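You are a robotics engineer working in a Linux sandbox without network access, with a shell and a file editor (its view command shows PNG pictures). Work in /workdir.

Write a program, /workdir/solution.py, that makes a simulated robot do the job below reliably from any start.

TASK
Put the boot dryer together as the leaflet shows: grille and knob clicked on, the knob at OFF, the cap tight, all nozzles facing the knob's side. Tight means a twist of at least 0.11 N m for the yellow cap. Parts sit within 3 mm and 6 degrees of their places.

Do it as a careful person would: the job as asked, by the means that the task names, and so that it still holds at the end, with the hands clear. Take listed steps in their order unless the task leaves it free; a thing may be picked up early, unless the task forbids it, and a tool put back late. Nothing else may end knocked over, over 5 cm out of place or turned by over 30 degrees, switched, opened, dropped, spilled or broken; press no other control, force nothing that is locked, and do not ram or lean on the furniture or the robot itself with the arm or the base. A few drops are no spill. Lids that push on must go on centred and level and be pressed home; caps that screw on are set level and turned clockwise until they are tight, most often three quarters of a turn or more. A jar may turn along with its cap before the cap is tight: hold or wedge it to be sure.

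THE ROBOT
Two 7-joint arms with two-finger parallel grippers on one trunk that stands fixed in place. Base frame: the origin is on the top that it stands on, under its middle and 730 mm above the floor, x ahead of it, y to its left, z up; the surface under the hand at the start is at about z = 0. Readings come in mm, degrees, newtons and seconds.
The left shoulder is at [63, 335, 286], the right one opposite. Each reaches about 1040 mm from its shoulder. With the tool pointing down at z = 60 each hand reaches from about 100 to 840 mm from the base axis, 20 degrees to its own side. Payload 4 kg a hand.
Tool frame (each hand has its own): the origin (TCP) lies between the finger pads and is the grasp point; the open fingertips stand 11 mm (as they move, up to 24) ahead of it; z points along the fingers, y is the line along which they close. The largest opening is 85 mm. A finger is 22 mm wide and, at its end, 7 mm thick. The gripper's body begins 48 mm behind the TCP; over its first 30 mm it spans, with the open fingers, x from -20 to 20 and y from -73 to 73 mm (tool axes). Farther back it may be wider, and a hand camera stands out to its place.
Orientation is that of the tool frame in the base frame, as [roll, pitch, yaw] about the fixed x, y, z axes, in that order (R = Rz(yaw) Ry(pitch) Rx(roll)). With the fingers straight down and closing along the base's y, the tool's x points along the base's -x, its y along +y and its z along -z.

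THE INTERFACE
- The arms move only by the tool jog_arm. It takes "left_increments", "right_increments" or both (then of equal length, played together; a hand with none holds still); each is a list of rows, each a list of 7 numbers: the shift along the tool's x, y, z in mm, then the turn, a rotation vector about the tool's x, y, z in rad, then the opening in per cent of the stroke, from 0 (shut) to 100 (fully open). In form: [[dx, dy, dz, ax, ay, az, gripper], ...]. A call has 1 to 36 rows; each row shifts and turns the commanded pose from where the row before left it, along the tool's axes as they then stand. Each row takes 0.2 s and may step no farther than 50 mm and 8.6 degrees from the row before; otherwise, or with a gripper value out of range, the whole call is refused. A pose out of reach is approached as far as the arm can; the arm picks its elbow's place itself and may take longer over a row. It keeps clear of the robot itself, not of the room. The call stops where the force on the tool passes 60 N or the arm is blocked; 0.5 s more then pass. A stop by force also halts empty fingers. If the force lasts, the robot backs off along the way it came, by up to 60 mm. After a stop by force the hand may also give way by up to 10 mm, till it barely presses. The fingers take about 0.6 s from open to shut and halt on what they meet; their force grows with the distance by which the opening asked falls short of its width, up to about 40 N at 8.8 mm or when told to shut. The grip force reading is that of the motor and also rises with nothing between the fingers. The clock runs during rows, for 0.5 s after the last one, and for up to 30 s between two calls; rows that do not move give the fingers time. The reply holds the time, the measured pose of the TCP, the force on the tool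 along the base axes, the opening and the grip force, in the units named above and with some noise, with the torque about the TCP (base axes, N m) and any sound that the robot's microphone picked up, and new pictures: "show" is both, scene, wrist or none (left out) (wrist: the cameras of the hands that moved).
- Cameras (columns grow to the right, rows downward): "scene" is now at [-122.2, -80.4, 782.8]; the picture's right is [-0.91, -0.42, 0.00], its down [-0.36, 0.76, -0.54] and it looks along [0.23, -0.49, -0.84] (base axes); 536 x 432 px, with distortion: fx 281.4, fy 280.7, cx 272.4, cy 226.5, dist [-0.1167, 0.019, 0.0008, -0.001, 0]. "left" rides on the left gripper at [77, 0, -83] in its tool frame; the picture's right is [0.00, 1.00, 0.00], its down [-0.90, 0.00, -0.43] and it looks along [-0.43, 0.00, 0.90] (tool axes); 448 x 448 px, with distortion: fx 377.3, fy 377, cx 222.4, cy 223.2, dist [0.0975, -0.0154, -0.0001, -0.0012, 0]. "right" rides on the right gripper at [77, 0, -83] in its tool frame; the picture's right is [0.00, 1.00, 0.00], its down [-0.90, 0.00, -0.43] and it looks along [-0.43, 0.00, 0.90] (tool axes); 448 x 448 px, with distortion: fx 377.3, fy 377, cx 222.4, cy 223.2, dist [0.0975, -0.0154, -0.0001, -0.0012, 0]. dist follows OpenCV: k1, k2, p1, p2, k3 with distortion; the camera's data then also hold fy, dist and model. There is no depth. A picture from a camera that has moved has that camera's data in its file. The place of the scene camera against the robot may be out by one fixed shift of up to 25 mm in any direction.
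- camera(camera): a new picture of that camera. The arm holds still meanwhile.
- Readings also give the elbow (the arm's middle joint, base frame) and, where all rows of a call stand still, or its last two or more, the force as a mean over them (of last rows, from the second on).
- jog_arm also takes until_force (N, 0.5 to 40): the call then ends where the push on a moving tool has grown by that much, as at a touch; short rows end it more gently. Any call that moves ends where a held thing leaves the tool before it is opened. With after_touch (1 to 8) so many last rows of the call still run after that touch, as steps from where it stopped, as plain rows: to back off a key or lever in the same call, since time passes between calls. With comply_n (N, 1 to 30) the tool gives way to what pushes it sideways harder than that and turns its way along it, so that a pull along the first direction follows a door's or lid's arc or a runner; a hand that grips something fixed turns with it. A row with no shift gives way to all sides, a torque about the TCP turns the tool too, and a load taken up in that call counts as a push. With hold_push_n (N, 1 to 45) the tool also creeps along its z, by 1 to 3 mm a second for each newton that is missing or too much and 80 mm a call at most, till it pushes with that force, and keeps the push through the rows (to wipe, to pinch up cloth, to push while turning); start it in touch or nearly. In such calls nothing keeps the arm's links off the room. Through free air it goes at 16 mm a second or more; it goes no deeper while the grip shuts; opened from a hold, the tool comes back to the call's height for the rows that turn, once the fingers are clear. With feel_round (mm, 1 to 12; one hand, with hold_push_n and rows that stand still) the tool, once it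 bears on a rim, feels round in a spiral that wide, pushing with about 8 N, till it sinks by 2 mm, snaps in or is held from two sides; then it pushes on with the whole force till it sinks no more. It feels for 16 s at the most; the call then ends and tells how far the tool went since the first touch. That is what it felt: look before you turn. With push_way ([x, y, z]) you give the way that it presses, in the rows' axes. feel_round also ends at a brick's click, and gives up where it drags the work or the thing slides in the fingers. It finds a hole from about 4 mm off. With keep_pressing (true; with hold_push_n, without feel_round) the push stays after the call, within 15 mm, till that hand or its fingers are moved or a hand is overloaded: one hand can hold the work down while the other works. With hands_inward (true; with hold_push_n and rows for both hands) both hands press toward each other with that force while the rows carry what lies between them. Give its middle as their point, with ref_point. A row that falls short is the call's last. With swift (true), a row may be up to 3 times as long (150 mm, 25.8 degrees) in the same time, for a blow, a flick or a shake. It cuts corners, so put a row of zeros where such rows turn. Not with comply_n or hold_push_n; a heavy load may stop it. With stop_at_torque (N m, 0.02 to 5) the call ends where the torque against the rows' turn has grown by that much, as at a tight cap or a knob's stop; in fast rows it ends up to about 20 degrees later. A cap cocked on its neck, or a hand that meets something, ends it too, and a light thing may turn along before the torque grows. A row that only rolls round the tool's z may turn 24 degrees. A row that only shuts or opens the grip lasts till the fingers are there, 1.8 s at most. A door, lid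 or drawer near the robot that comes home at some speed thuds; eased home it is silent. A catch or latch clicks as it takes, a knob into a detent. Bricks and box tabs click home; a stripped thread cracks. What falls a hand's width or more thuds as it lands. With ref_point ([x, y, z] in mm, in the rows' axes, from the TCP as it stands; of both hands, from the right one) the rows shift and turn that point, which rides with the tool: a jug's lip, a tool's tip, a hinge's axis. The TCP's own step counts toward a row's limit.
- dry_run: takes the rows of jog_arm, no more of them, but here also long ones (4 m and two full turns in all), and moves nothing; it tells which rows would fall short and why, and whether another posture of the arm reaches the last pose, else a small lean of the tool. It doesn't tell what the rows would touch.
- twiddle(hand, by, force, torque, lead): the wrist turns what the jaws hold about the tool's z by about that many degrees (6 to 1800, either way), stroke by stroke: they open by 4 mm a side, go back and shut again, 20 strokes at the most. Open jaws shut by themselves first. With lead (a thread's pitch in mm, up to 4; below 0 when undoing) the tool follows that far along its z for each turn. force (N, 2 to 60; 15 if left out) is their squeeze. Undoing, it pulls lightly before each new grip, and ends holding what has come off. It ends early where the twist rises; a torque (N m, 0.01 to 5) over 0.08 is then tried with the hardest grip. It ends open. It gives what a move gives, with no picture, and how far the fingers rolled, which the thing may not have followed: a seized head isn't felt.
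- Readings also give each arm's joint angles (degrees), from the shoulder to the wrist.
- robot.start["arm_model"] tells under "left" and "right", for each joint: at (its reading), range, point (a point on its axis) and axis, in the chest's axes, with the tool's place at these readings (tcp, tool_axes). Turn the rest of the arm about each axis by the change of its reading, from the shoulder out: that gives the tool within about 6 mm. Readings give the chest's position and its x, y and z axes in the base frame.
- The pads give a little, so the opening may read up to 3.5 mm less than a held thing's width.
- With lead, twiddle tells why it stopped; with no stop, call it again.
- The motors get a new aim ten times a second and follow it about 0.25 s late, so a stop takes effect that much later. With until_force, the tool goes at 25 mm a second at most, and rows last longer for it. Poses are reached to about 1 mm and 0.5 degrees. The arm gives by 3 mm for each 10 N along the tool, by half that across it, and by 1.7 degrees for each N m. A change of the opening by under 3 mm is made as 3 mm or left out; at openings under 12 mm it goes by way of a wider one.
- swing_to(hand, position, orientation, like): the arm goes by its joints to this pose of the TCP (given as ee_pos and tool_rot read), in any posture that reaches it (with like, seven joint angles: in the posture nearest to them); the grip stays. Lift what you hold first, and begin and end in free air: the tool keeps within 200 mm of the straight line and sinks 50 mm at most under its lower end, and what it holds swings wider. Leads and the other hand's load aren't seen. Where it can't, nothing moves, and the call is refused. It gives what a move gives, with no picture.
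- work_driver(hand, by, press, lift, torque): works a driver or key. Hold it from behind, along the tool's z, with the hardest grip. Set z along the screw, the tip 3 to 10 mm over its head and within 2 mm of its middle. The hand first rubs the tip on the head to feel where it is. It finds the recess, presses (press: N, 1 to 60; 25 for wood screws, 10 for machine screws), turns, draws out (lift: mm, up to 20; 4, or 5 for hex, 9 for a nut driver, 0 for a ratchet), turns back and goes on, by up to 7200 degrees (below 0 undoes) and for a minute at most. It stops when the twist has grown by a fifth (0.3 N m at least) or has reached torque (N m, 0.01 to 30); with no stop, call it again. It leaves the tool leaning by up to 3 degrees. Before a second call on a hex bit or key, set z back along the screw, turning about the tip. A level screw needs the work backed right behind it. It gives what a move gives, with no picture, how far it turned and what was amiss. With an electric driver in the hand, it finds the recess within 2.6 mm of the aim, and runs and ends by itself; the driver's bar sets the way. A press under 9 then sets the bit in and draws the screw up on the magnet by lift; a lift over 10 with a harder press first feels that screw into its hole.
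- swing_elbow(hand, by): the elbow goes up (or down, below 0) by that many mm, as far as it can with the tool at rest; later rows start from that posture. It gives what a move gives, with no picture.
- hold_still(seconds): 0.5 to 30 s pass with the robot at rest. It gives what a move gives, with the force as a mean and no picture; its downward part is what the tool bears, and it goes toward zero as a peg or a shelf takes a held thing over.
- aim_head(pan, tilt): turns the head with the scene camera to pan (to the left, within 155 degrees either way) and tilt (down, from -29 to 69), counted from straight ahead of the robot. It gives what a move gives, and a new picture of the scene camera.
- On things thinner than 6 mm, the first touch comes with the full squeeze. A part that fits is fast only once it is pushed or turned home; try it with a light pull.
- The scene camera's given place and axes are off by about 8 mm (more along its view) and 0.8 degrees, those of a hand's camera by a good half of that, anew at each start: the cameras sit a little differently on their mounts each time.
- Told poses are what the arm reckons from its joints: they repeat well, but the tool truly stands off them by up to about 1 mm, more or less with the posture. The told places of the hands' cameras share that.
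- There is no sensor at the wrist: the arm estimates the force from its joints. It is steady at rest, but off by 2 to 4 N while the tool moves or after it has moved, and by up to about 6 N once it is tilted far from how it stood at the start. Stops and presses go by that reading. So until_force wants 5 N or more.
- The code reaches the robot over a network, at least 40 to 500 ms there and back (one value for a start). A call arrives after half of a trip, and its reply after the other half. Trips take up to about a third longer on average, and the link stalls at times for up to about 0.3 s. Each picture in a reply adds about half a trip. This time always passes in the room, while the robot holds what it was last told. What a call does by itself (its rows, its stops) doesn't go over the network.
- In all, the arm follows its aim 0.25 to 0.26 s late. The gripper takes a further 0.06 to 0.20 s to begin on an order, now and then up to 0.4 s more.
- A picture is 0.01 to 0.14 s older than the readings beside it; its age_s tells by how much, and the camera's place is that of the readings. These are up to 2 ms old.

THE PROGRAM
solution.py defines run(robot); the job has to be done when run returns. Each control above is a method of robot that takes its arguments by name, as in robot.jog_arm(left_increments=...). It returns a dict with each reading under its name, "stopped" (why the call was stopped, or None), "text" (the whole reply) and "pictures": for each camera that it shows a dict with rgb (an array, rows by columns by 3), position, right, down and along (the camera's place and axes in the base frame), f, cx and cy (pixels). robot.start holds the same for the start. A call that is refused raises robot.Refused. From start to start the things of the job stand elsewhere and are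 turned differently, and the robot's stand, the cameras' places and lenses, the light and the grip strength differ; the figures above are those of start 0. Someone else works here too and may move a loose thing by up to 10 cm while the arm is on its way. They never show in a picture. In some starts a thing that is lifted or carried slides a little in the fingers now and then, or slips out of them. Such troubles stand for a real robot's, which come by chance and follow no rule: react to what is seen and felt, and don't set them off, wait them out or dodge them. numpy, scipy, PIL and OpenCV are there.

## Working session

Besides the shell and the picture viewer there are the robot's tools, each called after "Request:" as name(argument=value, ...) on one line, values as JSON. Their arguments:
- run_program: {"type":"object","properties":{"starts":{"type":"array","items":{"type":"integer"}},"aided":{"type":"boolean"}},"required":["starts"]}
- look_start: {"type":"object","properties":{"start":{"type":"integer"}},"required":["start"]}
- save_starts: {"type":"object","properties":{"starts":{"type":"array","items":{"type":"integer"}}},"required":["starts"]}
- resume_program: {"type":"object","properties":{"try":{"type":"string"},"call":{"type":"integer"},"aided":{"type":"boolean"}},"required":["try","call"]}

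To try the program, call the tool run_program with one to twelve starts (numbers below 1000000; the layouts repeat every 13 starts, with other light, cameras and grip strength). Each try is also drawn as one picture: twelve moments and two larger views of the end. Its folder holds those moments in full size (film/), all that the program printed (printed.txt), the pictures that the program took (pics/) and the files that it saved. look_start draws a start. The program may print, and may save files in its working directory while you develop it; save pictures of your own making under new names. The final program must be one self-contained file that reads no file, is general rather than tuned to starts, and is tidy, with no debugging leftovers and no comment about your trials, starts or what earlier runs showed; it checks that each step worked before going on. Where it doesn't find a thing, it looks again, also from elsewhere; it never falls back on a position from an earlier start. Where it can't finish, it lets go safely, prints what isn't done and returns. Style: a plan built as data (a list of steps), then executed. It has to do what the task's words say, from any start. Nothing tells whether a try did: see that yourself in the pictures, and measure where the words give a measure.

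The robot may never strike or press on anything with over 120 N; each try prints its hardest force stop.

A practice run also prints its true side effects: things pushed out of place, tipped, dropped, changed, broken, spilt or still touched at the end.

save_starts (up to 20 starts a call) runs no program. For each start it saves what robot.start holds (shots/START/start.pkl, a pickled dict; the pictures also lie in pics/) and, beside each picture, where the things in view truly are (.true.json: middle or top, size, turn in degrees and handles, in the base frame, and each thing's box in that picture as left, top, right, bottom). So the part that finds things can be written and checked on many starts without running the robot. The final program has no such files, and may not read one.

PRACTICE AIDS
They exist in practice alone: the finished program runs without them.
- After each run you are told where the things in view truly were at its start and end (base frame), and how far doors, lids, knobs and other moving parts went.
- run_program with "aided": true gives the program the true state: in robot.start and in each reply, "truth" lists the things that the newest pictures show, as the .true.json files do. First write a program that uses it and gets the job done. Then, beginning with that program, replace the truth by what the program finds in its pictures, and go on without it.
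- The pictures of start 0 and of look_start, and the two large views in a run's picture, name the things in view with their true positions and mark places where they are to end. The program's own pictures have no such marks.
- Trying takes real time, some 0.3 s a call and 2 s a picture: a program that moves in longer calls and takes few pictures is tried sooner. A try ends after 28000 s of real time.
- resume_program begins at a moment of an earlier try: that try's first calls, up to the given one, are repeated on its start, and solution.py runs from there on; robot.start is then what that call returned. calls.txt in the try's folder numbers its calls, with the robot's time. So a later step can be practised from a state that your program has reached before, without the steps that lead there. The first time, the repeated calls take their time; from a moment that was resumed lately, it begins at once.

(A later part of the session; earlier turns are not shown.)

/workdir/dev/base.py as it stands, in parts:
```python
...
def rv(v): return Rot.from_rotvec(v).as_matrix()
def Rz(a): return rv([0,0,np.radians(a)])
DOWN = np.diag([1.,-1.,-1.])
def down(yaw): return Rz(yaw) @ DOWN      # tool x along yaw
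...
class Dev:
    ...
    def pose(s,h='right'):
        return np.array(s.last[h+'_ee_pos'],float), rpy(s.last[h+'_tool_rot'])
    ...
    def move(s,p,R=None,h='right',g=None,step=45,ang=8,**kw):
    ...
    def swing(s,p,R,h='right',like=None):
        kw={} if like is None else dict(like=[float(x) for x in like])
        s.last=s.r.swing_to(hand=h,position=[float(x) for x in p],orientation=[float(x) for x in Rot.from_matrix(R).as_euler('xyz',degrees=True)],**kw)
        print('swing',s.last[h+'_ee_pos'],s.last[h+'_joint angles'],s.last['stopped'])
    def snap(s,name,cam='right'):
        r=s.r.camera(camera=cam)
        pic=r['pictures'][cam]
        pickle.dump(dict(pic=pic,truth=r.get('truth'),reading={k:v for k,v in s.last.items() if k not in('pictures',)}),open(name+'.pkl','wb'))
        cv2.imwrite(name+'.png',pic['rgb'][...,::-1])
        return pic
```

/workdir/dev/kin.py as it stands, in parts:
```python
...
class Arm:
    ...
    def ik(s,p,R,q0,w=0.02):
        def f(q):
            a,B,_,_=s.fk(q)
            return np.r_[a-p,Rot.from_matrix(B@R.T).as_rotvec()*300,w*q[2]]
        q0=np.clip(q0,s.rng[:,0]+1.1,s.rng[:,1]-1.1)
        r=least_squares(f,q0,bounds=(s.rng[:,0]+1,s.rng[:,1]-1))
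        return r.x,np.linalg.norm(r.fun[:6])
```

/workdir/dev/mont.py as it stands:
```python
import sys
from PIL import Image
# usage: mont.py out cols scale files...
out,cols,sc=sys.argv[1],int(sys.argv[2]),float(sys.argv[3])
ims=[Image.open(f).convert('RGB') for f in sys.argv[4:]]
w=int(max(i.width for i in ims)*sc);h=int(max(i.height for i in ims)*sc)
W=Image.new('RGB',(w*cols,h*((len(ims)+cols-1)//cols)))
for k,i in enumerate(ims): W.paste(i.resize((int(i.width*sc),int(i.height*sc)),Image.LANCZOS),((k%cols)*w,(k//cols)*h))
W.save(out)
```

View /workdir/tmp/m.png

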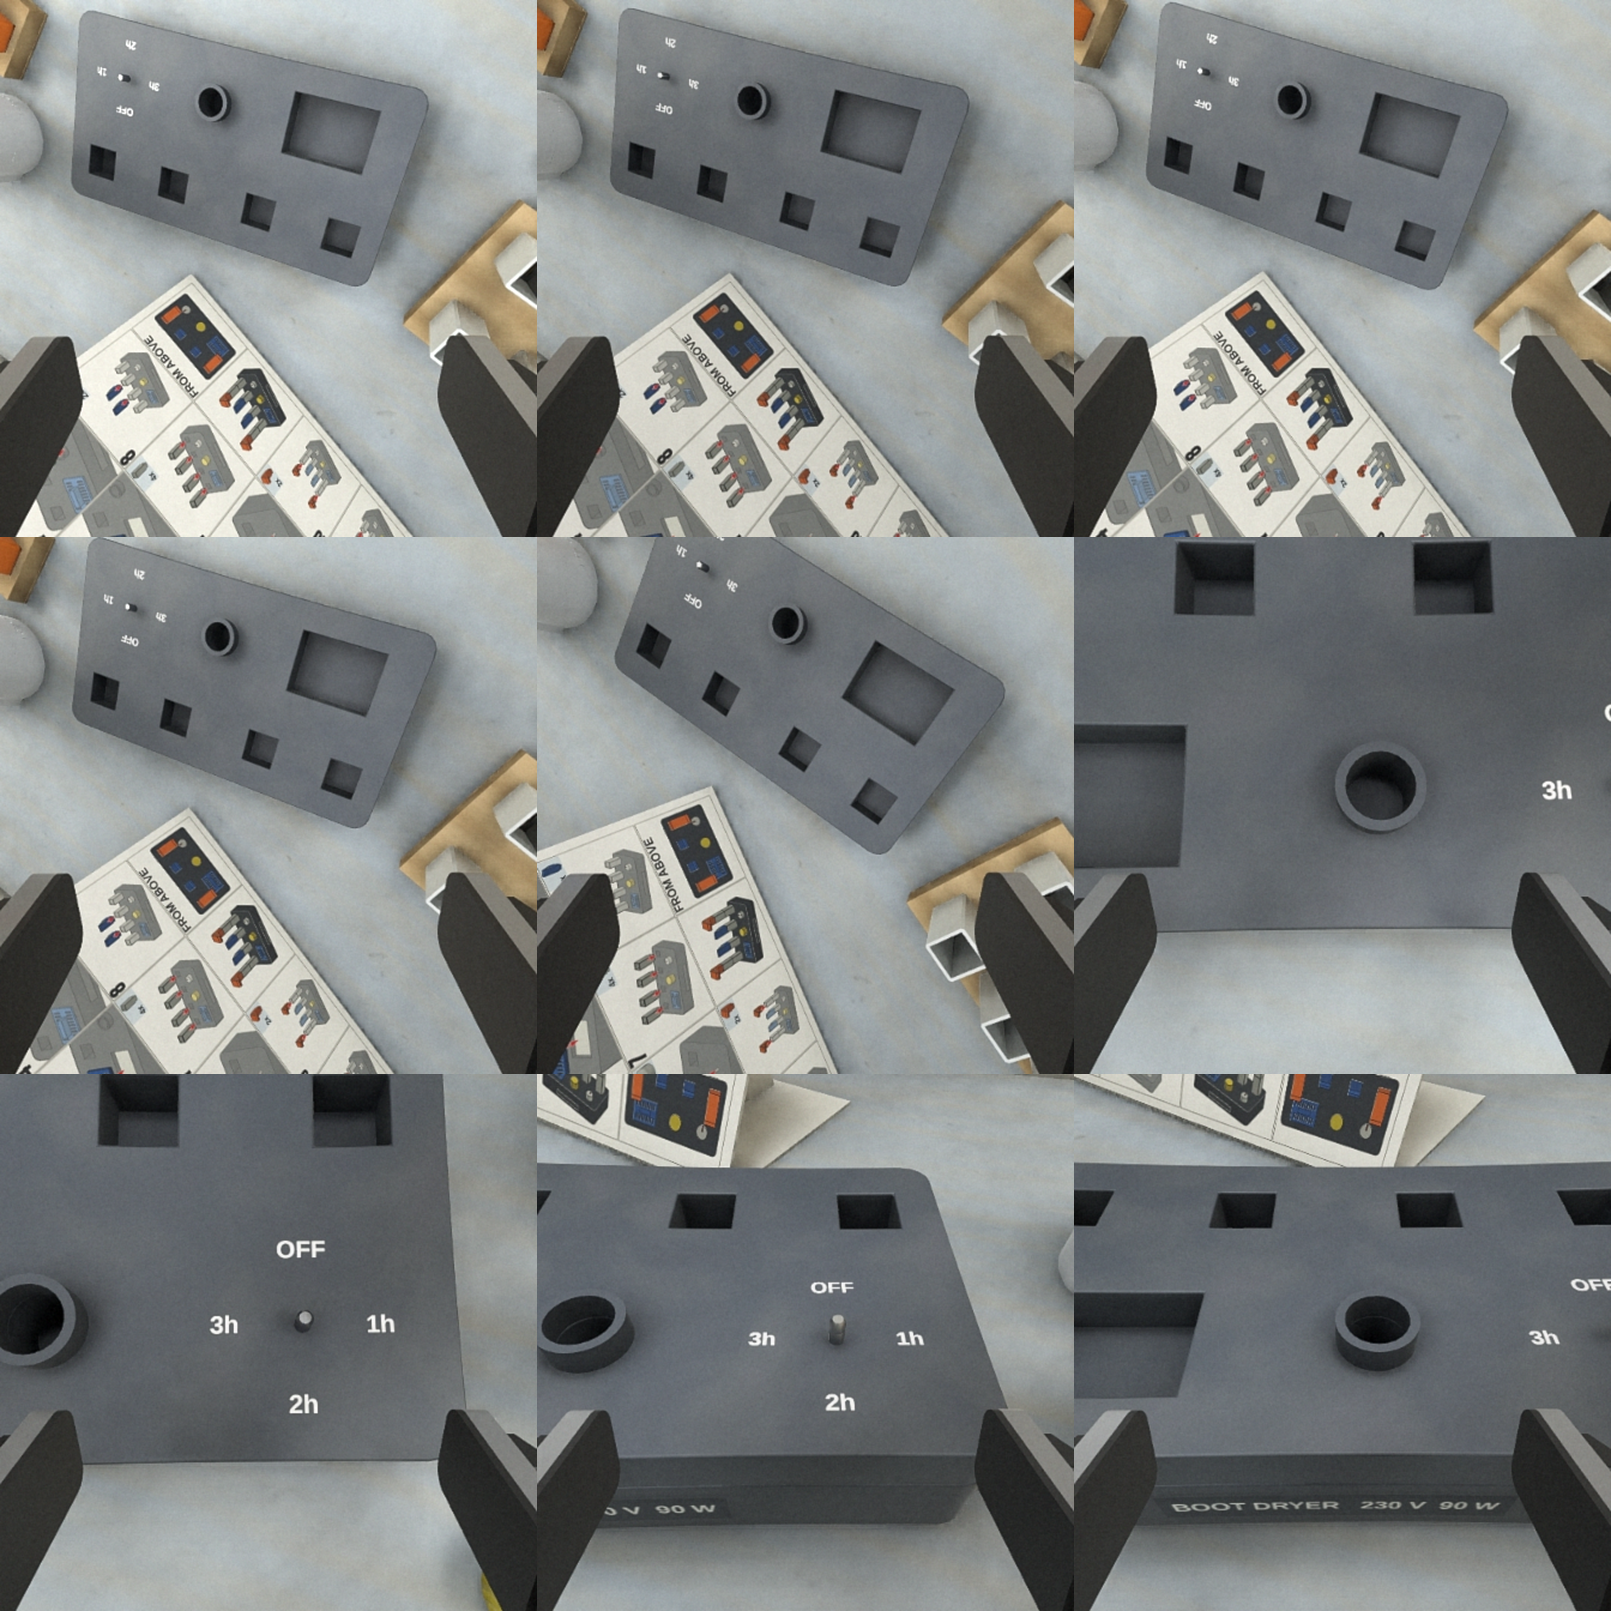

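```bash
cd /workdir; cat > dev/crop.py <<'EOF'
import sys
from PIL import Image
# usage: crop.py out cols size file:x:y:half ...
out,cols,sz=sys.argv[1],int(sys.argv[2]),int(sys.argv[3])
it=sys.argv[4:]
W=Image.new('RGB',(sz*cols,sz*((len(it)+cols-1)//cols)))
for k,a in enumerate(it):
    f,*r=a.split(':'); x,y,h=map(int,r) if r else (224,224,224)
    W.paste(Image.open(f).convert('RGB').crop((x-h,y-h,x+h,y+h)).resize((sz,sz),Image.BICUBIC),((k%cols)*sz,(k//cols)*sz))
W.save(out)
EOF
cd runs/005_start0; python3 ../../dev/crop.py ../../tmp/m.png 4 400 h_2.png:254:206:20 h_o2.png:250:212:24 caps_a.png:224:224:80 cap_a.png:224:224:80 cap_b.png:224:224:80 knob_a.png:224:224:80 knob_b.png:224:224:80 caps_b.png:224:224:100 noz_a.png noz_b.png noz_c.png noz_d.png
```

```text
(no output)
```

View /workdir/tmp/m.png

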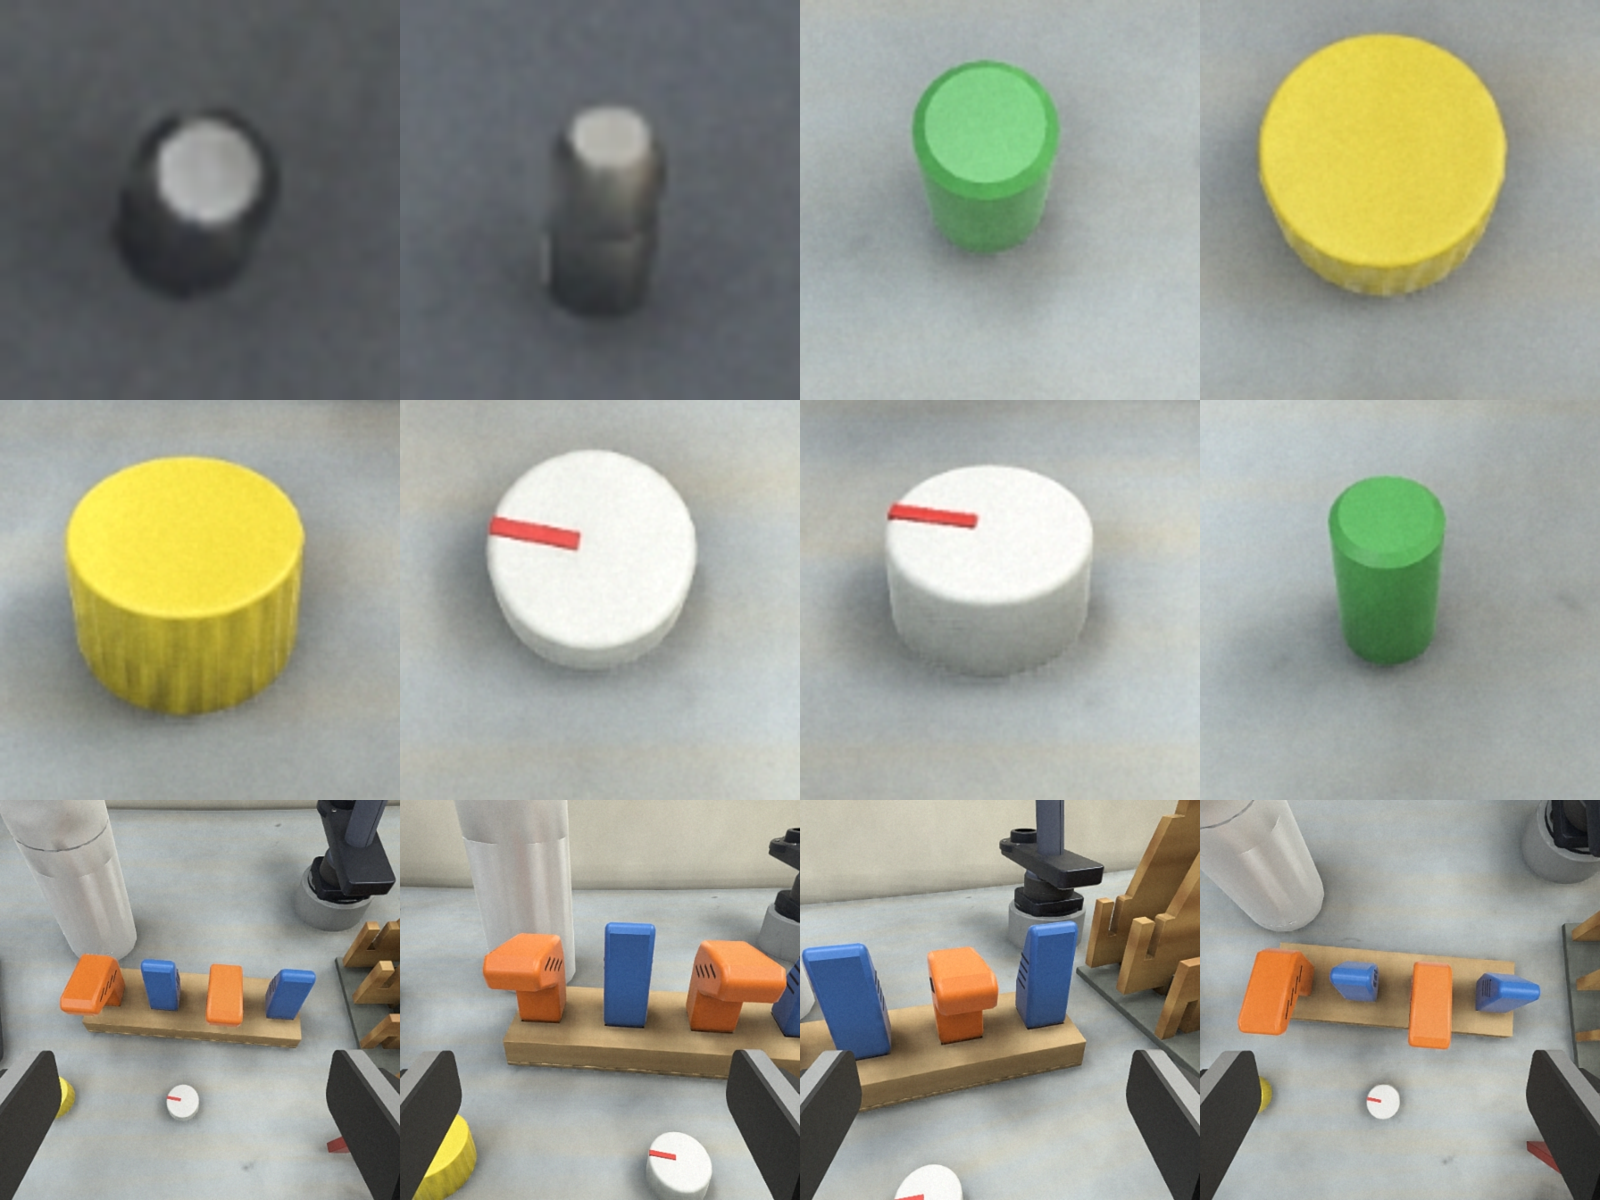

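```bash
cd /workdir; cat >> dev/base.py <<'EOF'

def tilted(yaw,tilt=0): return Rz(yaw)@rv([0,np.radians(tilt),0])@DOWN
def view_pose(t,dist,tilt=0,yaw=0):
    R=tilted(yaw,tilt); a=R@np.array([-0.431,0,0.9023])
    return np.array(t,float)-a*dist-R@np.array([77,0,-83.]),R
def things(r):
    t=r.get('truth'); return t['things'] if isinstance(t,dict) else t
def look(d,name,t,dist,tilt=0,yaw=0,h='right'):
    p,R=view_pose(t,dist,tilt,yaw)
    p0,R0=d.pose(h)
    if np.linalg.norm(p0-p)>120 and min(p0[2],p[2])<170:
        d.move([p0[0],p0[1],max(p0[2],200)],h=h); d.move([p[0],p[1],max(p[2],200)],R,h=h)
    d.move(p,R,h=h); d.snap(name,h)
EOF
cat > dev/e1.py <<'EOF'
def run(robot):
    d=Dev(robot)
    th=things(robot.start)
    T={t['name']:t for t in th}
    L=T['leaflet']; c=np.array(L['centre']); u=Rz(L['yaw'])@[1,0,0]
    d.move([300,-700,350])
    d.move([300,-700,350],down(270))
    d.move([300,-700,350],down(0))
    look(d,'leaf_a',c+[0,0,30],430,15,-14)
    look(d,'leaf_b',c+np.array([-30,0,60])-u*100,290,15,-14)
    look(d,'ov_0',[280,-900,0],450,-20,0)
    look(d,'ov_1',[280,-580,0],450,-20,0)
    look(d,'ov_2',[280,-250,0],450,-20,0)
    look(d,'noz_a',[190,-200,60],300,20,50)
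    look(d,'noz_b',[187,-100,70],220,40,60)
    look(d,'noz_c',[200,-300,70],220,30,-60)
    for nm,key in(('grille','blue grille'),('filter','white filter')):
        look(d,nm+'_a',T[key]['centre'],170,-15)
        look(d,nm+'_b',T[key]['centre'],190,20,-20)
    look(d,'duct_a',[245,-930,50],300,0,-30)
    look(d,'duct_b',[285,-860,40],220,35,10)
EOF
cat dev/base.py dev/e1.py > solution.py
```

```text
(no output)
```

Request:
run_program(starts=[0], aided=true)

```text
start 0: the program ran to its end; ended at 59 s after 43 calls; force stops 0; side effects: none; picture: runs/006_start0/film.png
truly, at the start (base frame, mm): fan housing middle [219.0, -591.0, 38.0], turned 109.0 degrees; air duct middle [202.0, -1001.0, 51.0], turned 88.0 degrees; air duct middle [284.0, -931.0, 51.0], turned 88.0 degrees; air duct middle [204.0, -929.0, 51.0], turned 88.0 degrees; air duct middle [286.0, -860.0, 51.0], turned 88.0 degrees; air duct middle [206.0, -857.0, 51.0], turned 88.0 degrees; orange boot nozzle middle [191.0, -306.0, 56.0], turned 85.0 degrees; blue shoe nozzle middle [175.0, -236.0, 59.0], turned 85.0 degrees; orange boot nozzle middle [204.0, -170.0, 56.0], turned 85.0 degrees; blue shoe nozzle middle [187.0, -100.0, 59.0], turned 85.0 degrees; white filter middle [402.0, -954.0, 8.0], turned 96.0 degrees; green scent capsule middle [409.0, -394.0, 21.0], turned 61.0 degrees; blue grille middle [387.0, -856.0, 12.0], turned 97.0 degrees; yellow cap middle [286.0, -351.0, 13.0], turned 116.0 degrees; timer knob middle [293.0, -214.0, 9.0], turned 169.0 degrees; leaflet middle [-84.0, -789.0, 133.0], turned 76.0 degrees
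truly, at the end (base frame, mm): fan housing middle [219.0, -591.0, 38.0], turned 109.0 degrees; air duct middle [281.0, -1003.0, 51.0], turned 88.0 degrees; air duct middle [202.0, -1001.0, 51.0], turned 88.0 degrees; air duct middle [284.0, -931.0, 51.0], turned 88.0 degrees; air duct middle [204.0, -929.0, 51.0], turned 88.0 degrees; air duct middle [286.0, -860.0, 51.0], turned 88.0 degrees; air duct middle [206.0, -857.0, 51.0], turned 88.0 degrees; orange boot nozzle middle [191.0, -306.0, 56.0], turned 85.0 degrees; blue shoe nozzle middle [175.0, -236.0, 59.0], turned 85.0 degrees; orange boot nozzle middle [204.0, -170.0, 56.0], turned 85.0 degrees; blue shoe nozzle middle [187.0, -100.0, 59.0], turned 85.0 degrees; white filter middle [402.0, -954.0, 8.0], turned 96.0 degrees; green scent capsule middle [409.0, -394.0, 21.0], turned 61.0 degrees; blue grille middle [387.0, -856.0, 12.0], turned 97.0 degrees; yellow cap middle [286.0, -351.0, 13.0], turned 116.0 degrees; timer knob middle [293.0, -214.0, 9.0], turned 169.0 degrees
580.   343.6] err [ 0.2  1.4 -1.4] 0.4 [-98.1, -4.3, -29.7, 106.9, -21.7, 70.5, 74.8]
move right [ 279.4 -250.   343.6] err [0.4 0.3 0.5] 0.2 [-88.9, -55.2, -25.0, 120.0, -40.4, 101.8, 60.5]
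move right [ 262.9 -113.2  218.5] err [0.6 1.  0.3] 0.3 [-86.3, -60.1, -77.5, 102.2, -39.8, 103.4, 65.8]
move right [230.9 -23.9 147. ] err [-0.2  0.4  0.9] 0.2 [-88.3, -66.4, -105.9, 80.8, -35.9, 108.4, 45.5]
move right [230.7 -23.5 200. ] err [ 0.2 -0.1  1.2] 0.5 [-88.9, -59.6, -107.6, 78.2, -30.4, 111.4, 43.0]
move right [ 236.6 -363.4  200. ] err [-0.5 -0.9  0.8] 0.2 [-157.7, -45.1, -85.0, 123.1, -31.7, 95.5, 33.1]
move right [ 236.6 -363.4  161.1] err [-0.3 -0.1 -1.3] 0.2 [-161.2, -49.0, -90.5, 126.6, -36.4, 90.5, 36.2]
move right [ 236.3 -363.5  200. ] err [-0.2  0.1  0.9] 0.4 [-157.0, -45.1, -84.5, 123.2, -31.7, 95.5, 32.9]
move right [ 365.2 -856.   200. ] err [-84.8 333.6   0.9] 49.6 [-175.4, -52.0, -84.3, 108.1, -40.6, 94.9, 63.1]
move right [ 365.2 -856.    79. ] err [-84.2 332.3 120.3] 49.0 [-175.3, -50.6, -85.9, 108.2, -40.0, 93.1, 62.1]
move right [ 281.  -523.7  200. ] err [-0.1 -0.2  0.5] 0.1 [-175.1, -50.6, -85.7, 108.2, -39.9, 93.2, 62.0]
move right [ 419.7 -867.9  200. ] err [-136.2  341.3    1.1] 21.1 [-175.4, -50.4, -86.0, 107.7, -40.2, 93.1, 62.1]
move right [ 419.7 -867.9   93.4] err [-135.4  339.6  107.1] 21.2 [-175.2, -51.0, -85.4, 107.7, -40.7, 93.3, 62.5]
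move right [ 284.3 -528.3  200.5] err [1.  0.5 0.1] 0.1 [-175.1, -51.0, -85.4, 107.7, -40.7, 93.3, 62.4]
move right [ 380.2 -954.   200. ] err [-93.4 423.2   0.9] 47.7 [-175.1, -50.2, -86.3, 107.4, -40.4, 92.3, 61.8]
move right [ 380.2 -954.    75. ] err [-91.5 421.9 125.6] 47.7 [-175.3, -50.8, -86.0, 107.1, -40.9, 92.8, 62.1]
move right [ 288.7 -532.1  200.6] err [-0.1  0.2  0. ] 0.1 [-175.3, -50.7, -86.0, 107.1, -40.9, 92.8, 62.1]
move right [ 434.7 -965.9  200. ] err [-145.4  432.7    0.6] 20.2 [-175.4, -50.7, -86.2, 106.8, -40.8, 92.8, 62.4]
move right [ 434.7 -965.9   89.4] err [-144.7  430.8  111.1] 20.3 [-175.3, -47.5, -89.6, 106.9, -39.1, 89.6, 59.2]
move right [ 290.3 -956.2  237.7] err [  0.  420.2 -37.4] 16.4 [-175.5, -47.6, -89.7, 106.7, -39.1, 89.6, 59.2]
move right [ 290.3 -536.   200.3] err [0.  0.1 0.1] 0.0 [-175.5, -47.6, -89.6, 106.7, -39.1, 89.6, 59.2]
move right [ 364.6 -846.   200. ] err [-72.5 309.1   0.6] 53.2 [-175.5, -48.1, -89.3, 106.4, -39.5, 90.1, 59.8]
move right [ 364.6 -846.   124.4] err [-72.1 307.6  75.9] 53.0 [-175.5, -48.1, -89.4, 106.3, -39.5, 89.8, 60.0]
```

```bash
cd /workdir; cat >> dev/base.py <<'EOF'

def like(d,p,R,h='right'):
    if not hasattr(d,'arms'): d.arms={k:Arm(d.r.start,k) for k in('left','right')}
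    A=d.arms[h]; w=np.array(p)-R[:,2]*310
    az=np.degrees(np.arctan2(w[1]-A.pt[0][1],w[0]-A.pt[0][0]))
    yaw=np.degrees(np.arctan2(R[1,1],R[0,1]))+90
    j7=(yaw-az+180)%360-180
    if h=='right': q0=[az,20,0,100,0,60,j7]
    else: q0=[-az,20,0,100,0,60,-j7]
    return A.ik(np.array(p),R,q0)
def go(d,p,R,h='right'):
    q,e=like(d,p,R,h); t=d.last['time']
    try: d.swing(p,R,h,q)
    except d.r.Refused as x: print('refused',x)
    print('   want',np.round(p),np.round(q),round(e,1),'dt',round(d.last['time']-t,1))
def look(d,name,t,dist,tilt=0,yaw=0,h='right'):
    p,R=view_pose(t,dist,tilt,yaw)
    p0,R0=d.pose(h)
    if p0[2]<190: d.move([p0[0],p0[1],200],h=h)
    go(d,[p[0],p[1],max(p[2],200)],R,h)
    if p[2]<200: d.move(p,R,h=h)
    d.snap(name,h)
EOF
sed -i '/d.move(\[300,-700,350\]/d' dev/e1.py
sed -i 's/^    look(d,.leaf_a/    go(d,[300,-700,350],down(0))\n&/' dev/e1.py
cat dev/kin.py dev/base.py dev/e1.py > solution.py
```

```text
(no output)
```

Request:
run_program(starts=[0], aided=true)

```text
start 0: the program ran to its end; ended at 82 s after 42 calls; force stops 0; side effects: none; picture: runs/007_start0/film.png
truly, at the start (base frame, mm): fan housing middle [219.0, -591.0, 38.0], turned 109.0 degrees; air duct middle [202.0, -1001.0, 51.0], turned 88.0 degrees; air duct middle [284.0, -931.0, 51.0], turned 88.0 degrees; air duct middle [204.0, -929.0, 51.0], turned 88.0 degrees; air duct middle [286.0, -860.0, 51.0], turned 88.0 degrees; air duct middle [206.0, -857.0, 51.0], turned 88.0 degrees; orange boot nozzle middle [191.0, -306.0, 56.0], turned 85.0 degrees; blue shoe nozzle middle [175.0, -236.0, 59.0], turned 85.0 degrees; orange boot nozzle middle [204.0, -170.0, 56.0], turned 85.0 degrees; blue shoe nozzle middle [187.0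, -100.0, 59.0], turned 85.0 degrees; white filter middle [402.0, -954.0, 8.0], turned 96.0 degrees; green scent capsule middle [409.0, -394.0, 21.0], turned 61.0 degrees; blue grille middle [387.0, -856.0, 12.0], turned 97.0 degrees; yellow cap middle [286.0, -351.0, 13.0], turned 116.0 degrees; timer knob middle [293.0, -214.0, 9.0], turned 169.0 degrees; leaflet middle [-84.0, -789.0, 133.0], turned 76.0 degrees
truly, at the end (base frame, mm): fan housing middle [219.0, -591.0, 38.0], turned 109.0 degrees; air duct middle [281.0, -1003.0, 51.0], turned 88.0 degrees; air duct middle [202.0, -1001.0, 51.0], turned 88.0 degrees; air duct middle [284.0, -931.0, 51.0], turned 88.0 degrees; air duct middle [204.0, -929.0, 51.0], turned 88.0 degrees; air duct middle [286.0, -860.0, 51.0], turned 88.0 degrees; air duct middle [206.0, -857.0, 51.0], turned 88.0 degrees; orange boot nozzle middle [191.0, -306.0, 56.0], turned 85.0 degrees; blue shoe nozzle middle [175.0, -236.0, 59.0], turned 85.0 degrees; orange boot nozzle middle [204.0, -170.0, 56.0], turned 85.0 degrees; blue shoe nozzle middle [187.0, -100.0, 59.0], turned 85.0 degrees; white filter middle [367.0, -995.0, 8.0], turned 99.0 degrees; green scent capsule middle [409.0, -394.0, 21.0], turned 61.0 degrees; blue grille middle [387.0, -856.0, 12.0], turned 97.0 degrees; yellow cap middle [286.0, -351.0, 13.0], turned 116.0 degrees; timer knob middle [293.0, -214.0, 9.0], turned 169.0 degrees
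g [230.8, -23.6, 200.3] [59.8, 41.9, -1.2, 79.1, 0.3, 99.1, -0.8] None
   want [231. -24. 200.] [60. 42. -0. 79. -0. 99. -0.] 0.0 dt 2.9
move right [230.9 -23.9 147. ] err [-0.2  0.2 -0.1] 0.4 [59.4, 45.8, -1.4, 82.4, 0.2, 91.6, -1.1]
move right [230.7 -23.7 200. ] err [0.5 0.3 0.7] 0.2 [59.2, 41.5, -1.7, 79.5, 0.2, 98.6, -1.2]
swing [236.5, -363.1, 200.2] [-31.4, 12.1, 2.7, 124.7, -14.0, 71.3, -17.9] None
   want [ 237. -363.  200.] [-34.  12.  -0. 125. -14.  71. -19.] 0.0 dt 5.1
move right [ 236.6 -363.4  161.1] err [-0.5 -0.3 -0.2] 0.2 [-31.5, 17.4, 2.8, 128.0, -15.0, 63.1, -15.3]
move right [ 236.1 -363.7  200. ] err [ 0.4 -0.1  0.8] 0.6 [-30.9, 11.7, 3.1, 124.7, -13.8, 71.2, -18.1]
swing [365.3, -856.3, 200.2] [-67.8, 41.0, -1.8, 68.5, -13.8, 65.1, 71.6] None
   want [ 365. -856.  200.] [-67.  41.  -0.  69. -15.  65.  73.] 0.0 dt 5.7
move right [ 365.2 -856.    79. ] err [-0.2  0.8 -0.2] 0.4 [-68.1, 49.0, -2.0, 77.0, -16.3, 49.2, 77.4]
move right [ 365.  -855.2  200. ] err [-0.6 -0.2  1.1] 0.2 [-67.5, 40.7, -0.9, 68.8, -14.5, 65.1, 72.7]
refused it found no way there; nothing moved
   want [ 420. -868.  200.] [-51.  71.  13.   7.  -0. 116.  37.] 22.1 dt 0.0
move right [ 419.7 -867.9   93.4] err [-1.2  0.8  3.8] 1.5 [-51.5, 80.6, 14.5, 2.4, -3.7, 112.7, 35.5]
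move right [ 418.5 -867.1  200. ] err [ -0.1  -0.6 -60.4] 1.6 [-51.4, 77.5, 19.7, 1.1, -8.5, 115.4, 36.5]
swing [380.3, -954.6, 199.9] [-68.8, 57.6, 0.6, 34.6, -14.4, 82.7, 70.1] None
   want [ 380. -954.  200.] [-69.  57.   0.  35. -14.  82.  70.] 0.0 dt 2.7
move right [ 380.2 -954.    75. ] err [0.6 0.6 0.4] 0.4 [-69.4, 62.3, -0.8, 47.7, -14.9, 65.2, 75.2]
move right [ 380.8 -953.4  200. ] err [-0.7  0.2  0.1] 0.1 [-69.2, 57.0, -0.3, 35.8, -14.0, 81.8, 70.8]
refused it found no way there; nothing moved
   want [ 435. -966.  200.] [ -52.   74.  118.    3. -104.  112.   40.] 82.3 dt 0.0
move right [ 434.7 -965.9   89.4] err [-34.2   8.2  70.1] 25.8 [-62.7, 74.6, 7.6, 2.2, -10.4, 102.9, 55.3]
move right [ 400.5 -957.7  200. ] err [ -1.3   1.8 -30. ] 0.1 [-62.8, 74.1, 7.6, 1.4, -10.4, 104.1, 55.2]
swing [290.4, -956.4, 238.3] [-69.6, 57.8, 2.1, 25.2, -1.9, 97.1, 40.3] None
   want [ 290. -956.  238.] [-70.  58.   0.  26.   0.  96.  40.] 0.0 dt 2.2
swing [365.1, -845.9, 199.8] [-44.5, 61.2, 3.1, 35.3, 26.9, 102.8, 58.2] None
   want [ 365. -846.  200.] [-45.  61.   0.  35.  29. 104.  57.] 0.0 dt 3.0
move right [ 364.6 -846.   124.4] err [-0.5 -0.1  0.7] 0.4 [-45.3, 64.9, 0.4, 41.0, 28.0, 95.3, 52.5]
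```

```bash
cd /workdir/runs/007_start0; python3 -c "
from PIL import Image
import glob
for f in glob.glob('*.png'):
    if f!='film.png': Image.open(f).rotate(180).save('../../tmp/r_'+f)
"; cd ../../tmp; python3 ../dev/mont.py m.png 4 0.9 r_leaf_a.png r_leaf_b.png r_ov_0.png r_ov_1.png r_ov_2.png r_noz_a.png r_noz_b.png r_noz_c.png r_grille_a.png r_grille_b.png r_filter_a.png r_filter_b.png r_duct_a.png r_duct_b.png; head -30 ../runs/007_start0/printed.txt
```

```text
swing [299.9, -700.5, 349.4] [-57.2, 17.8, -0.1, 77.3, 0.1, 85.0, 57.1] None
   want [ 300 -700  350] [-57.  18.   0.  77.  -0.  85.  57.] 0.0 dt 8.1
swing [94.0, -833.4, 429.4] [-77.4, 34.0, 1.7, 38.7, 13.8, 113.4, 69.6] None
   want [  94. -833.  430.] [-78.  34.   0.  39.  15. 113.  69.] 0.0 dt 2.9
swing [-48.7, -908.2, 353.1] [-92.2, 43.7, 2.9, 34.9, 13.3, 103.8, 83.2] None
   want [ -48. -908.  353.] [-93.  44.   0.  35.  15. 104.  82.] 0.0 dt 2.5
swing [280.5, -900.0, 343.2] [-79.0, 39.5, -0.8, 46.2, -18.9, 90.1, 77.6] None
   want [ 279. -900.  344.] [-79.  40.   0.  46. -20.  90.  78.] 0.0 dt 3.3
swing [279.2, -579.4, 343.4] [-67.6, -4.4, -1.8, 107.5, -19.5, 69.5, 71.4] None
   want [ 279. -580.  344.] [-66.  -4.  -0. 107. -19.  70.  72.] 0.0 dt 4.4
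swing [279.6, -250.3, 343.6] [32.3, -24.3, -1.3, 120.6, 11.4, 67.2, -36.4] None
   want [ 279. -250.  344.] [ 35. -24.  -0. 121.  12.  67. -38.] 0.0 dt 7.0
swing [262.6, -113.3, 218.5] [45.3, 19.5, -3.1, 103.9, 1.7, 76.5, 0.9] None
   want [ 263. -113.  218.] [ 48.  19.  -0. 104.   1.  77.   2.] 0.0 dt 3.5
swing [230.8, -23.6, 200.3] [59.8, 41.9, -1.2, 79.1, 0.3, 99.1, -0.8] None
   want [231. -24. 200.] [60. 42. -0. 79. -0. 99. -0.] 0.0 dt 2.9
move right [230.9 -23.9 147. ] err [-0.2  0.2 -0.1] 0.4 [59.4, 45.8, -1.4, 82.4, 0.2, 91.6, -1.1]
move right [230.7 -23.7 200. ] err [0.5 0.3 0.7] 0.2 [59.2, 41.5, -1.7, 79.5, 0.2, 98.6, -1.2]
swing [236.5, -363.1, 200.2] [-31.4, 12.1, 2.7, 124.7, -14.0, 71.3, -17.9] None
   want [ 237. -363.  200.] [-34.  12.  -0. 125. -14.  71. -19.] 0.0 dt 5.1
move right [ 236.6 -363.4  161.1] err [-0.5 -0.3 -0.2] 0.2 [-31.5, 17.4, 2.8, 128.0, -15.0, 63.1, -15.3]
move right [ 236.1 -363.7  200. ] err [ 0.4 -0.1  0.8] 0.6 [-30.9, 11.7, 3.1, 124.7, -13.8, 71.2, -18.1]
swing [365.3, -856.3, 200.2] [-67.8, 41.0, -1.8, 68.5, -13.8, 65.1, 71.6] None
   want [ 365. -856.  200.] [-67.  41.  -0.  69. -15.  65.  73.] 0.0 dt 5.7
move right [ 365.2 -856.    79. ] err [-0.2  0.8 -0.2] 0.4 [-68.1, 49.0, -2.0, 77.0, -16.3, 49.2, 77.4]
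move right [ 365.  -855.2  200. ] err [-0.6 -0.2  1.1] 0.2 [-67.5, 40.7, -0.9, 68.8, -14.5, 65.1, 72.7]
refused it found no way there; nothing moved
   want [ 420. -868.  200.] [-51.  71.  13.   7.  -0. 116.  37.] 22.1 dt 0.0
move right [ 419.7 -867.9   93.4] err [-1.2  0.8  3.8] 1.5 [-51.5, 80.6, 14.5, 2.4, -3.7, 112.7, 35.5]
move right [ 418.5 -867.1  200. ] err [ -0.1  -0.6 -60.4] 1.6 [-51.4, 77.5, 19.7, 1.1, -8.5, 115.4, 36.5]
```

View /workdir/tmp/m.png

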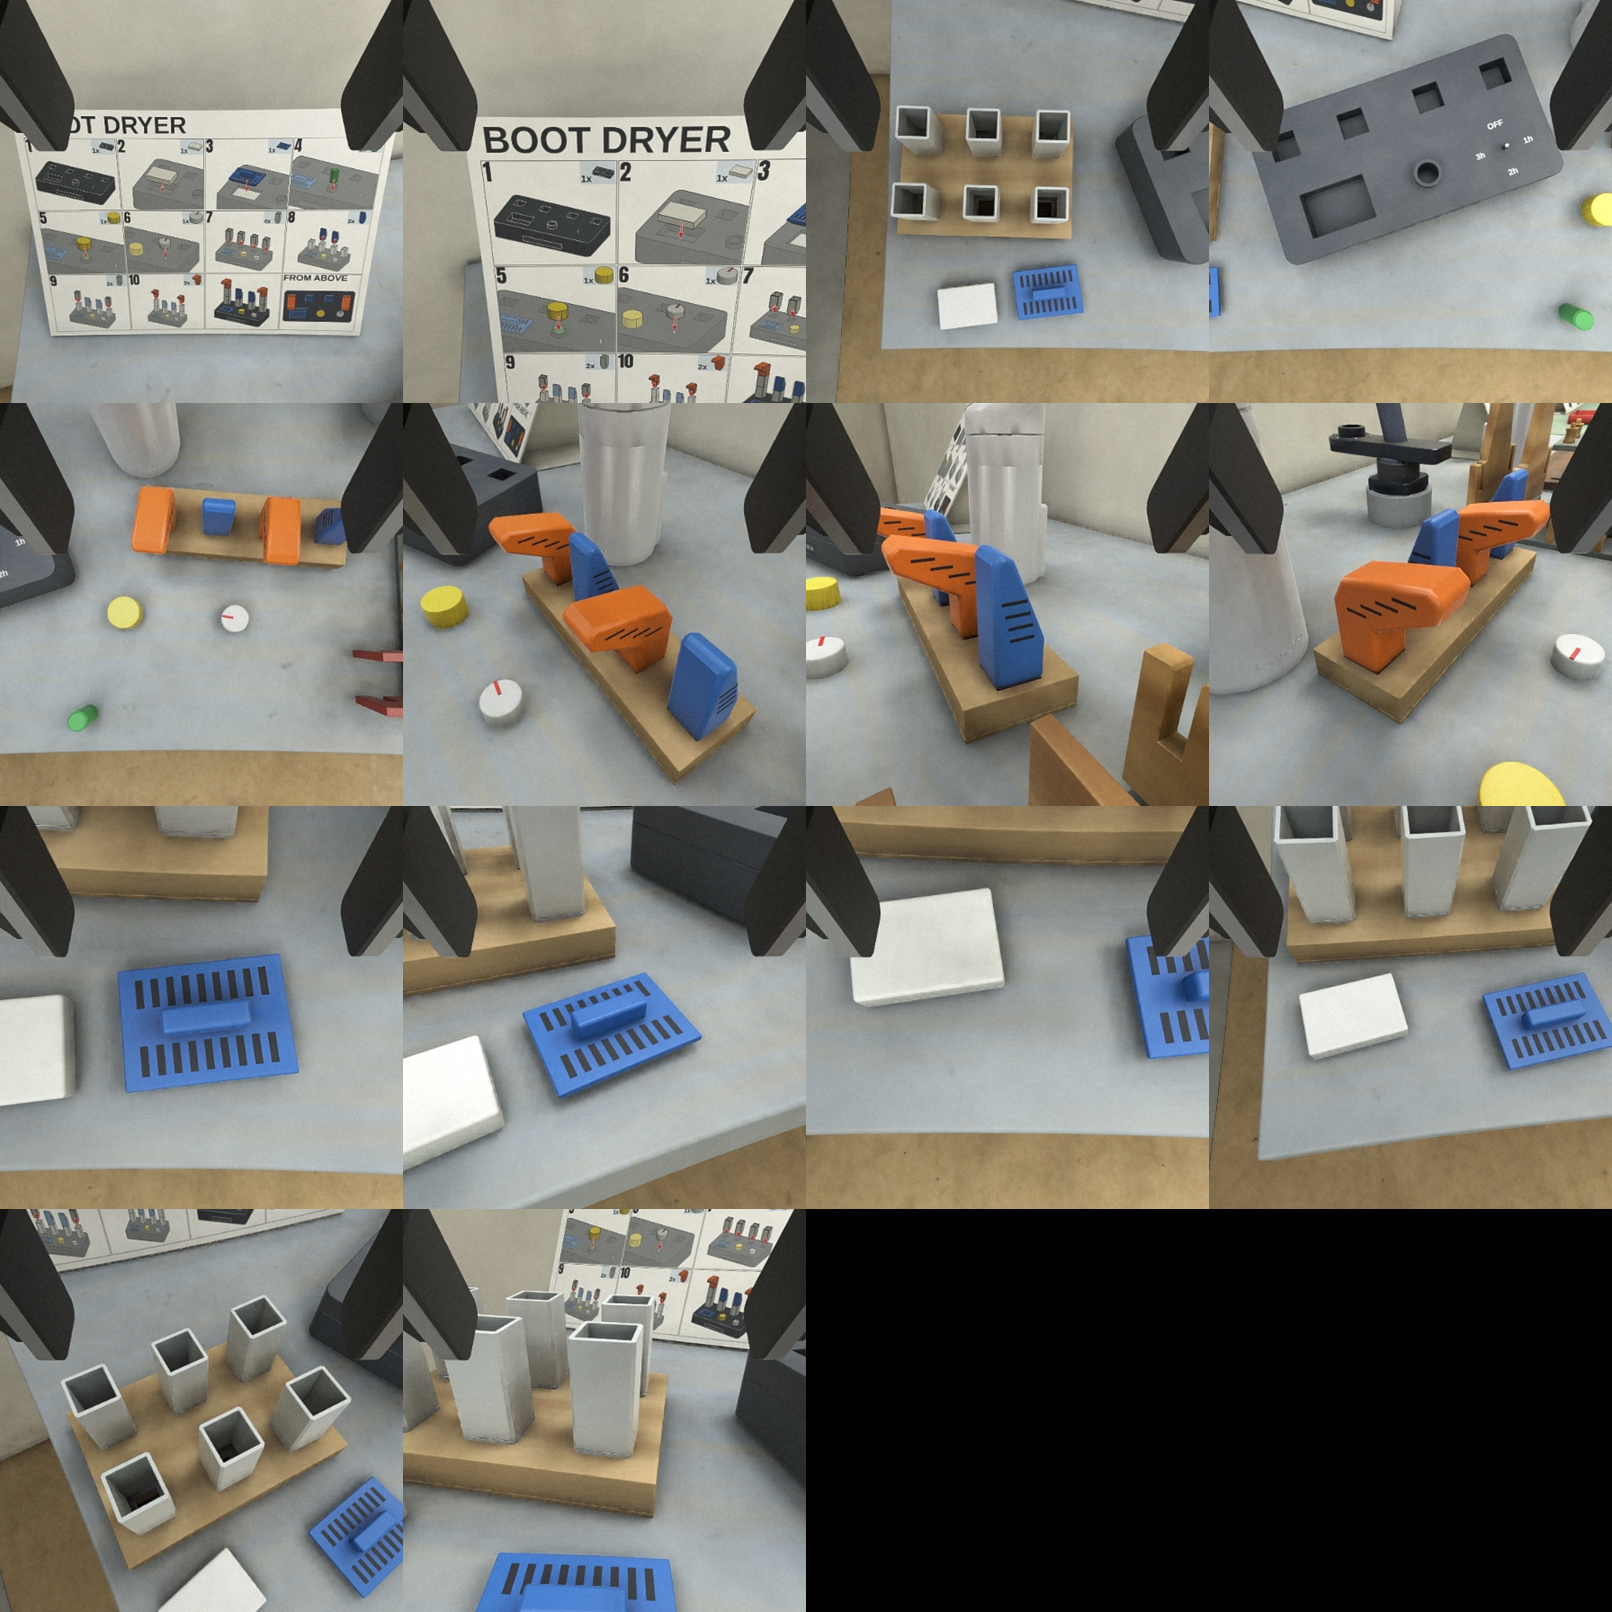

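```bash
cd /workdir; cat > dev/vis0.py <<'EOF'
import numpy as np, cv2, pickle
from base import *
class View:
    def __init__(s,pic,corr=np.zeros(6)):
        s.pic=pic; s.rgb=pic['rgb']; C=np.c_[pic['right'],pic['down'],pic['along']]
        u,_,v=np.linalg.svd(C); s.C0=u@v; s.p0=np.array(pic['position'],float); s.set(corr)
    def set(s,c): s.C=s.C0@rv(c[3:6]); s.p=s.p0+s.C0@c[:3]
    def project(s,X):
        Y=(np.asarray(X,float)-s.p)@s.C; x=Y[...,0]/Y[...,2]; y=Y[...,1]/Y[...,2]
        k1,k2,p1,p2,k3=s.pic['dist']; r=x*x+y*y; g=1+r*(k1+r*(k2+r*k3))
        return np.stack([s.pic['f']*(x*g+2*p1*x*y+p2*(r+2*x*x))+s.pic['cx'],s.pic['fy']*(y*g+p1*(r+2*y*y)+2*p2*x*y)+s.pic['cy']],-1)
    def ray(s,uv):
        K=np.array([[s.pic['f'],0,s.pic['cx']],[0,s.pic['fy'],s.pic['cy']],[0,0,1]])
        n=cv2.undistortPoints(np.asarray(uv,float).reshape(-1,1,2),K,np.array(s.pic['dist'])).reshape(-1,2)
        return np.c_[n,np.ones(len(n))]@s.C.T
    def ortho(s,o,eu,ev,ru,rvv,res):
        U,V=np.meshgrid(np.arange(ru[0],ru[1],res),np.arange(rvv[1],rvv[0],-res))
        uv=s.project(np.array(o)+U[...,None]*eu+V[...,None]*ev).astype(np.float32)
        return cv2.remap(s.rgb,uv[...,0],uv[...,1],cv2.INTER_CUBIC)
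def load(f): return pickle.load(open(f,'rb'))
def grid(im,ru,rvv,res,step=10):
    im=im.copy(); o=im.copy()
    for u in range(int(np.ceil(ru[0]/step))*step,int(ru[1]),step):
        x=int(round((u-ru[0])/res)); cv2.line(o,(x,0),(x,im.shape[0]),(255,255,0) if u%50 else(255,0,0),1)
    for v in range(int(np.ceil(rvv[0]/step))*step,int(rvv[1]),step):
        y=int(round((rvv[1]-v)/res)); cv2.line(o,(0,y),(im.shape[1],y),(255,255,0) if v%50 else(255,0,0),1)
    im=cv2.addWeighted(im,.75,o,.25,0)
    for u in range(int(np.ceil(ru[0]/step/2))*step*2,int(ru[1]),step*2): cv2.putText(im,str(u),(int((u-ru[0])/res)+1,10),0,.35,(255,255,255))
    for v in range(int(np.ceil(rvv[0]/step/2))*step*2,int(rvv[1]),step*2): cv2.putText(im,str(v),(0,int((rvv[1]-v)/res)-1),0,.35,(255,255,255))
    return im
def save(f,im): cv2.imwrite(f,np.ascontiguousarray(im[...,::-1]))
EOF
cat > tmp/t.py <<'EOF'
import sys; sys.path.insert(0,'dev')
from vis0 import *
ims=[]
for f in ('runs/005_start0/h_all.pkl','runs/007_start0/ov_1.pkl'):
    v=View(load(f)['pic']); R=Rz(109)
    ims.append(grid(v.ortho([219,-591,64],R[:,0],R[:,1],(-175,175),(-95,95),.3),(-175,175),(-95,95),.3))
save('tmp/m.png',np.vstack(ims))
EOF
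python3 tmp/t.py
```

```text
(no output)
```

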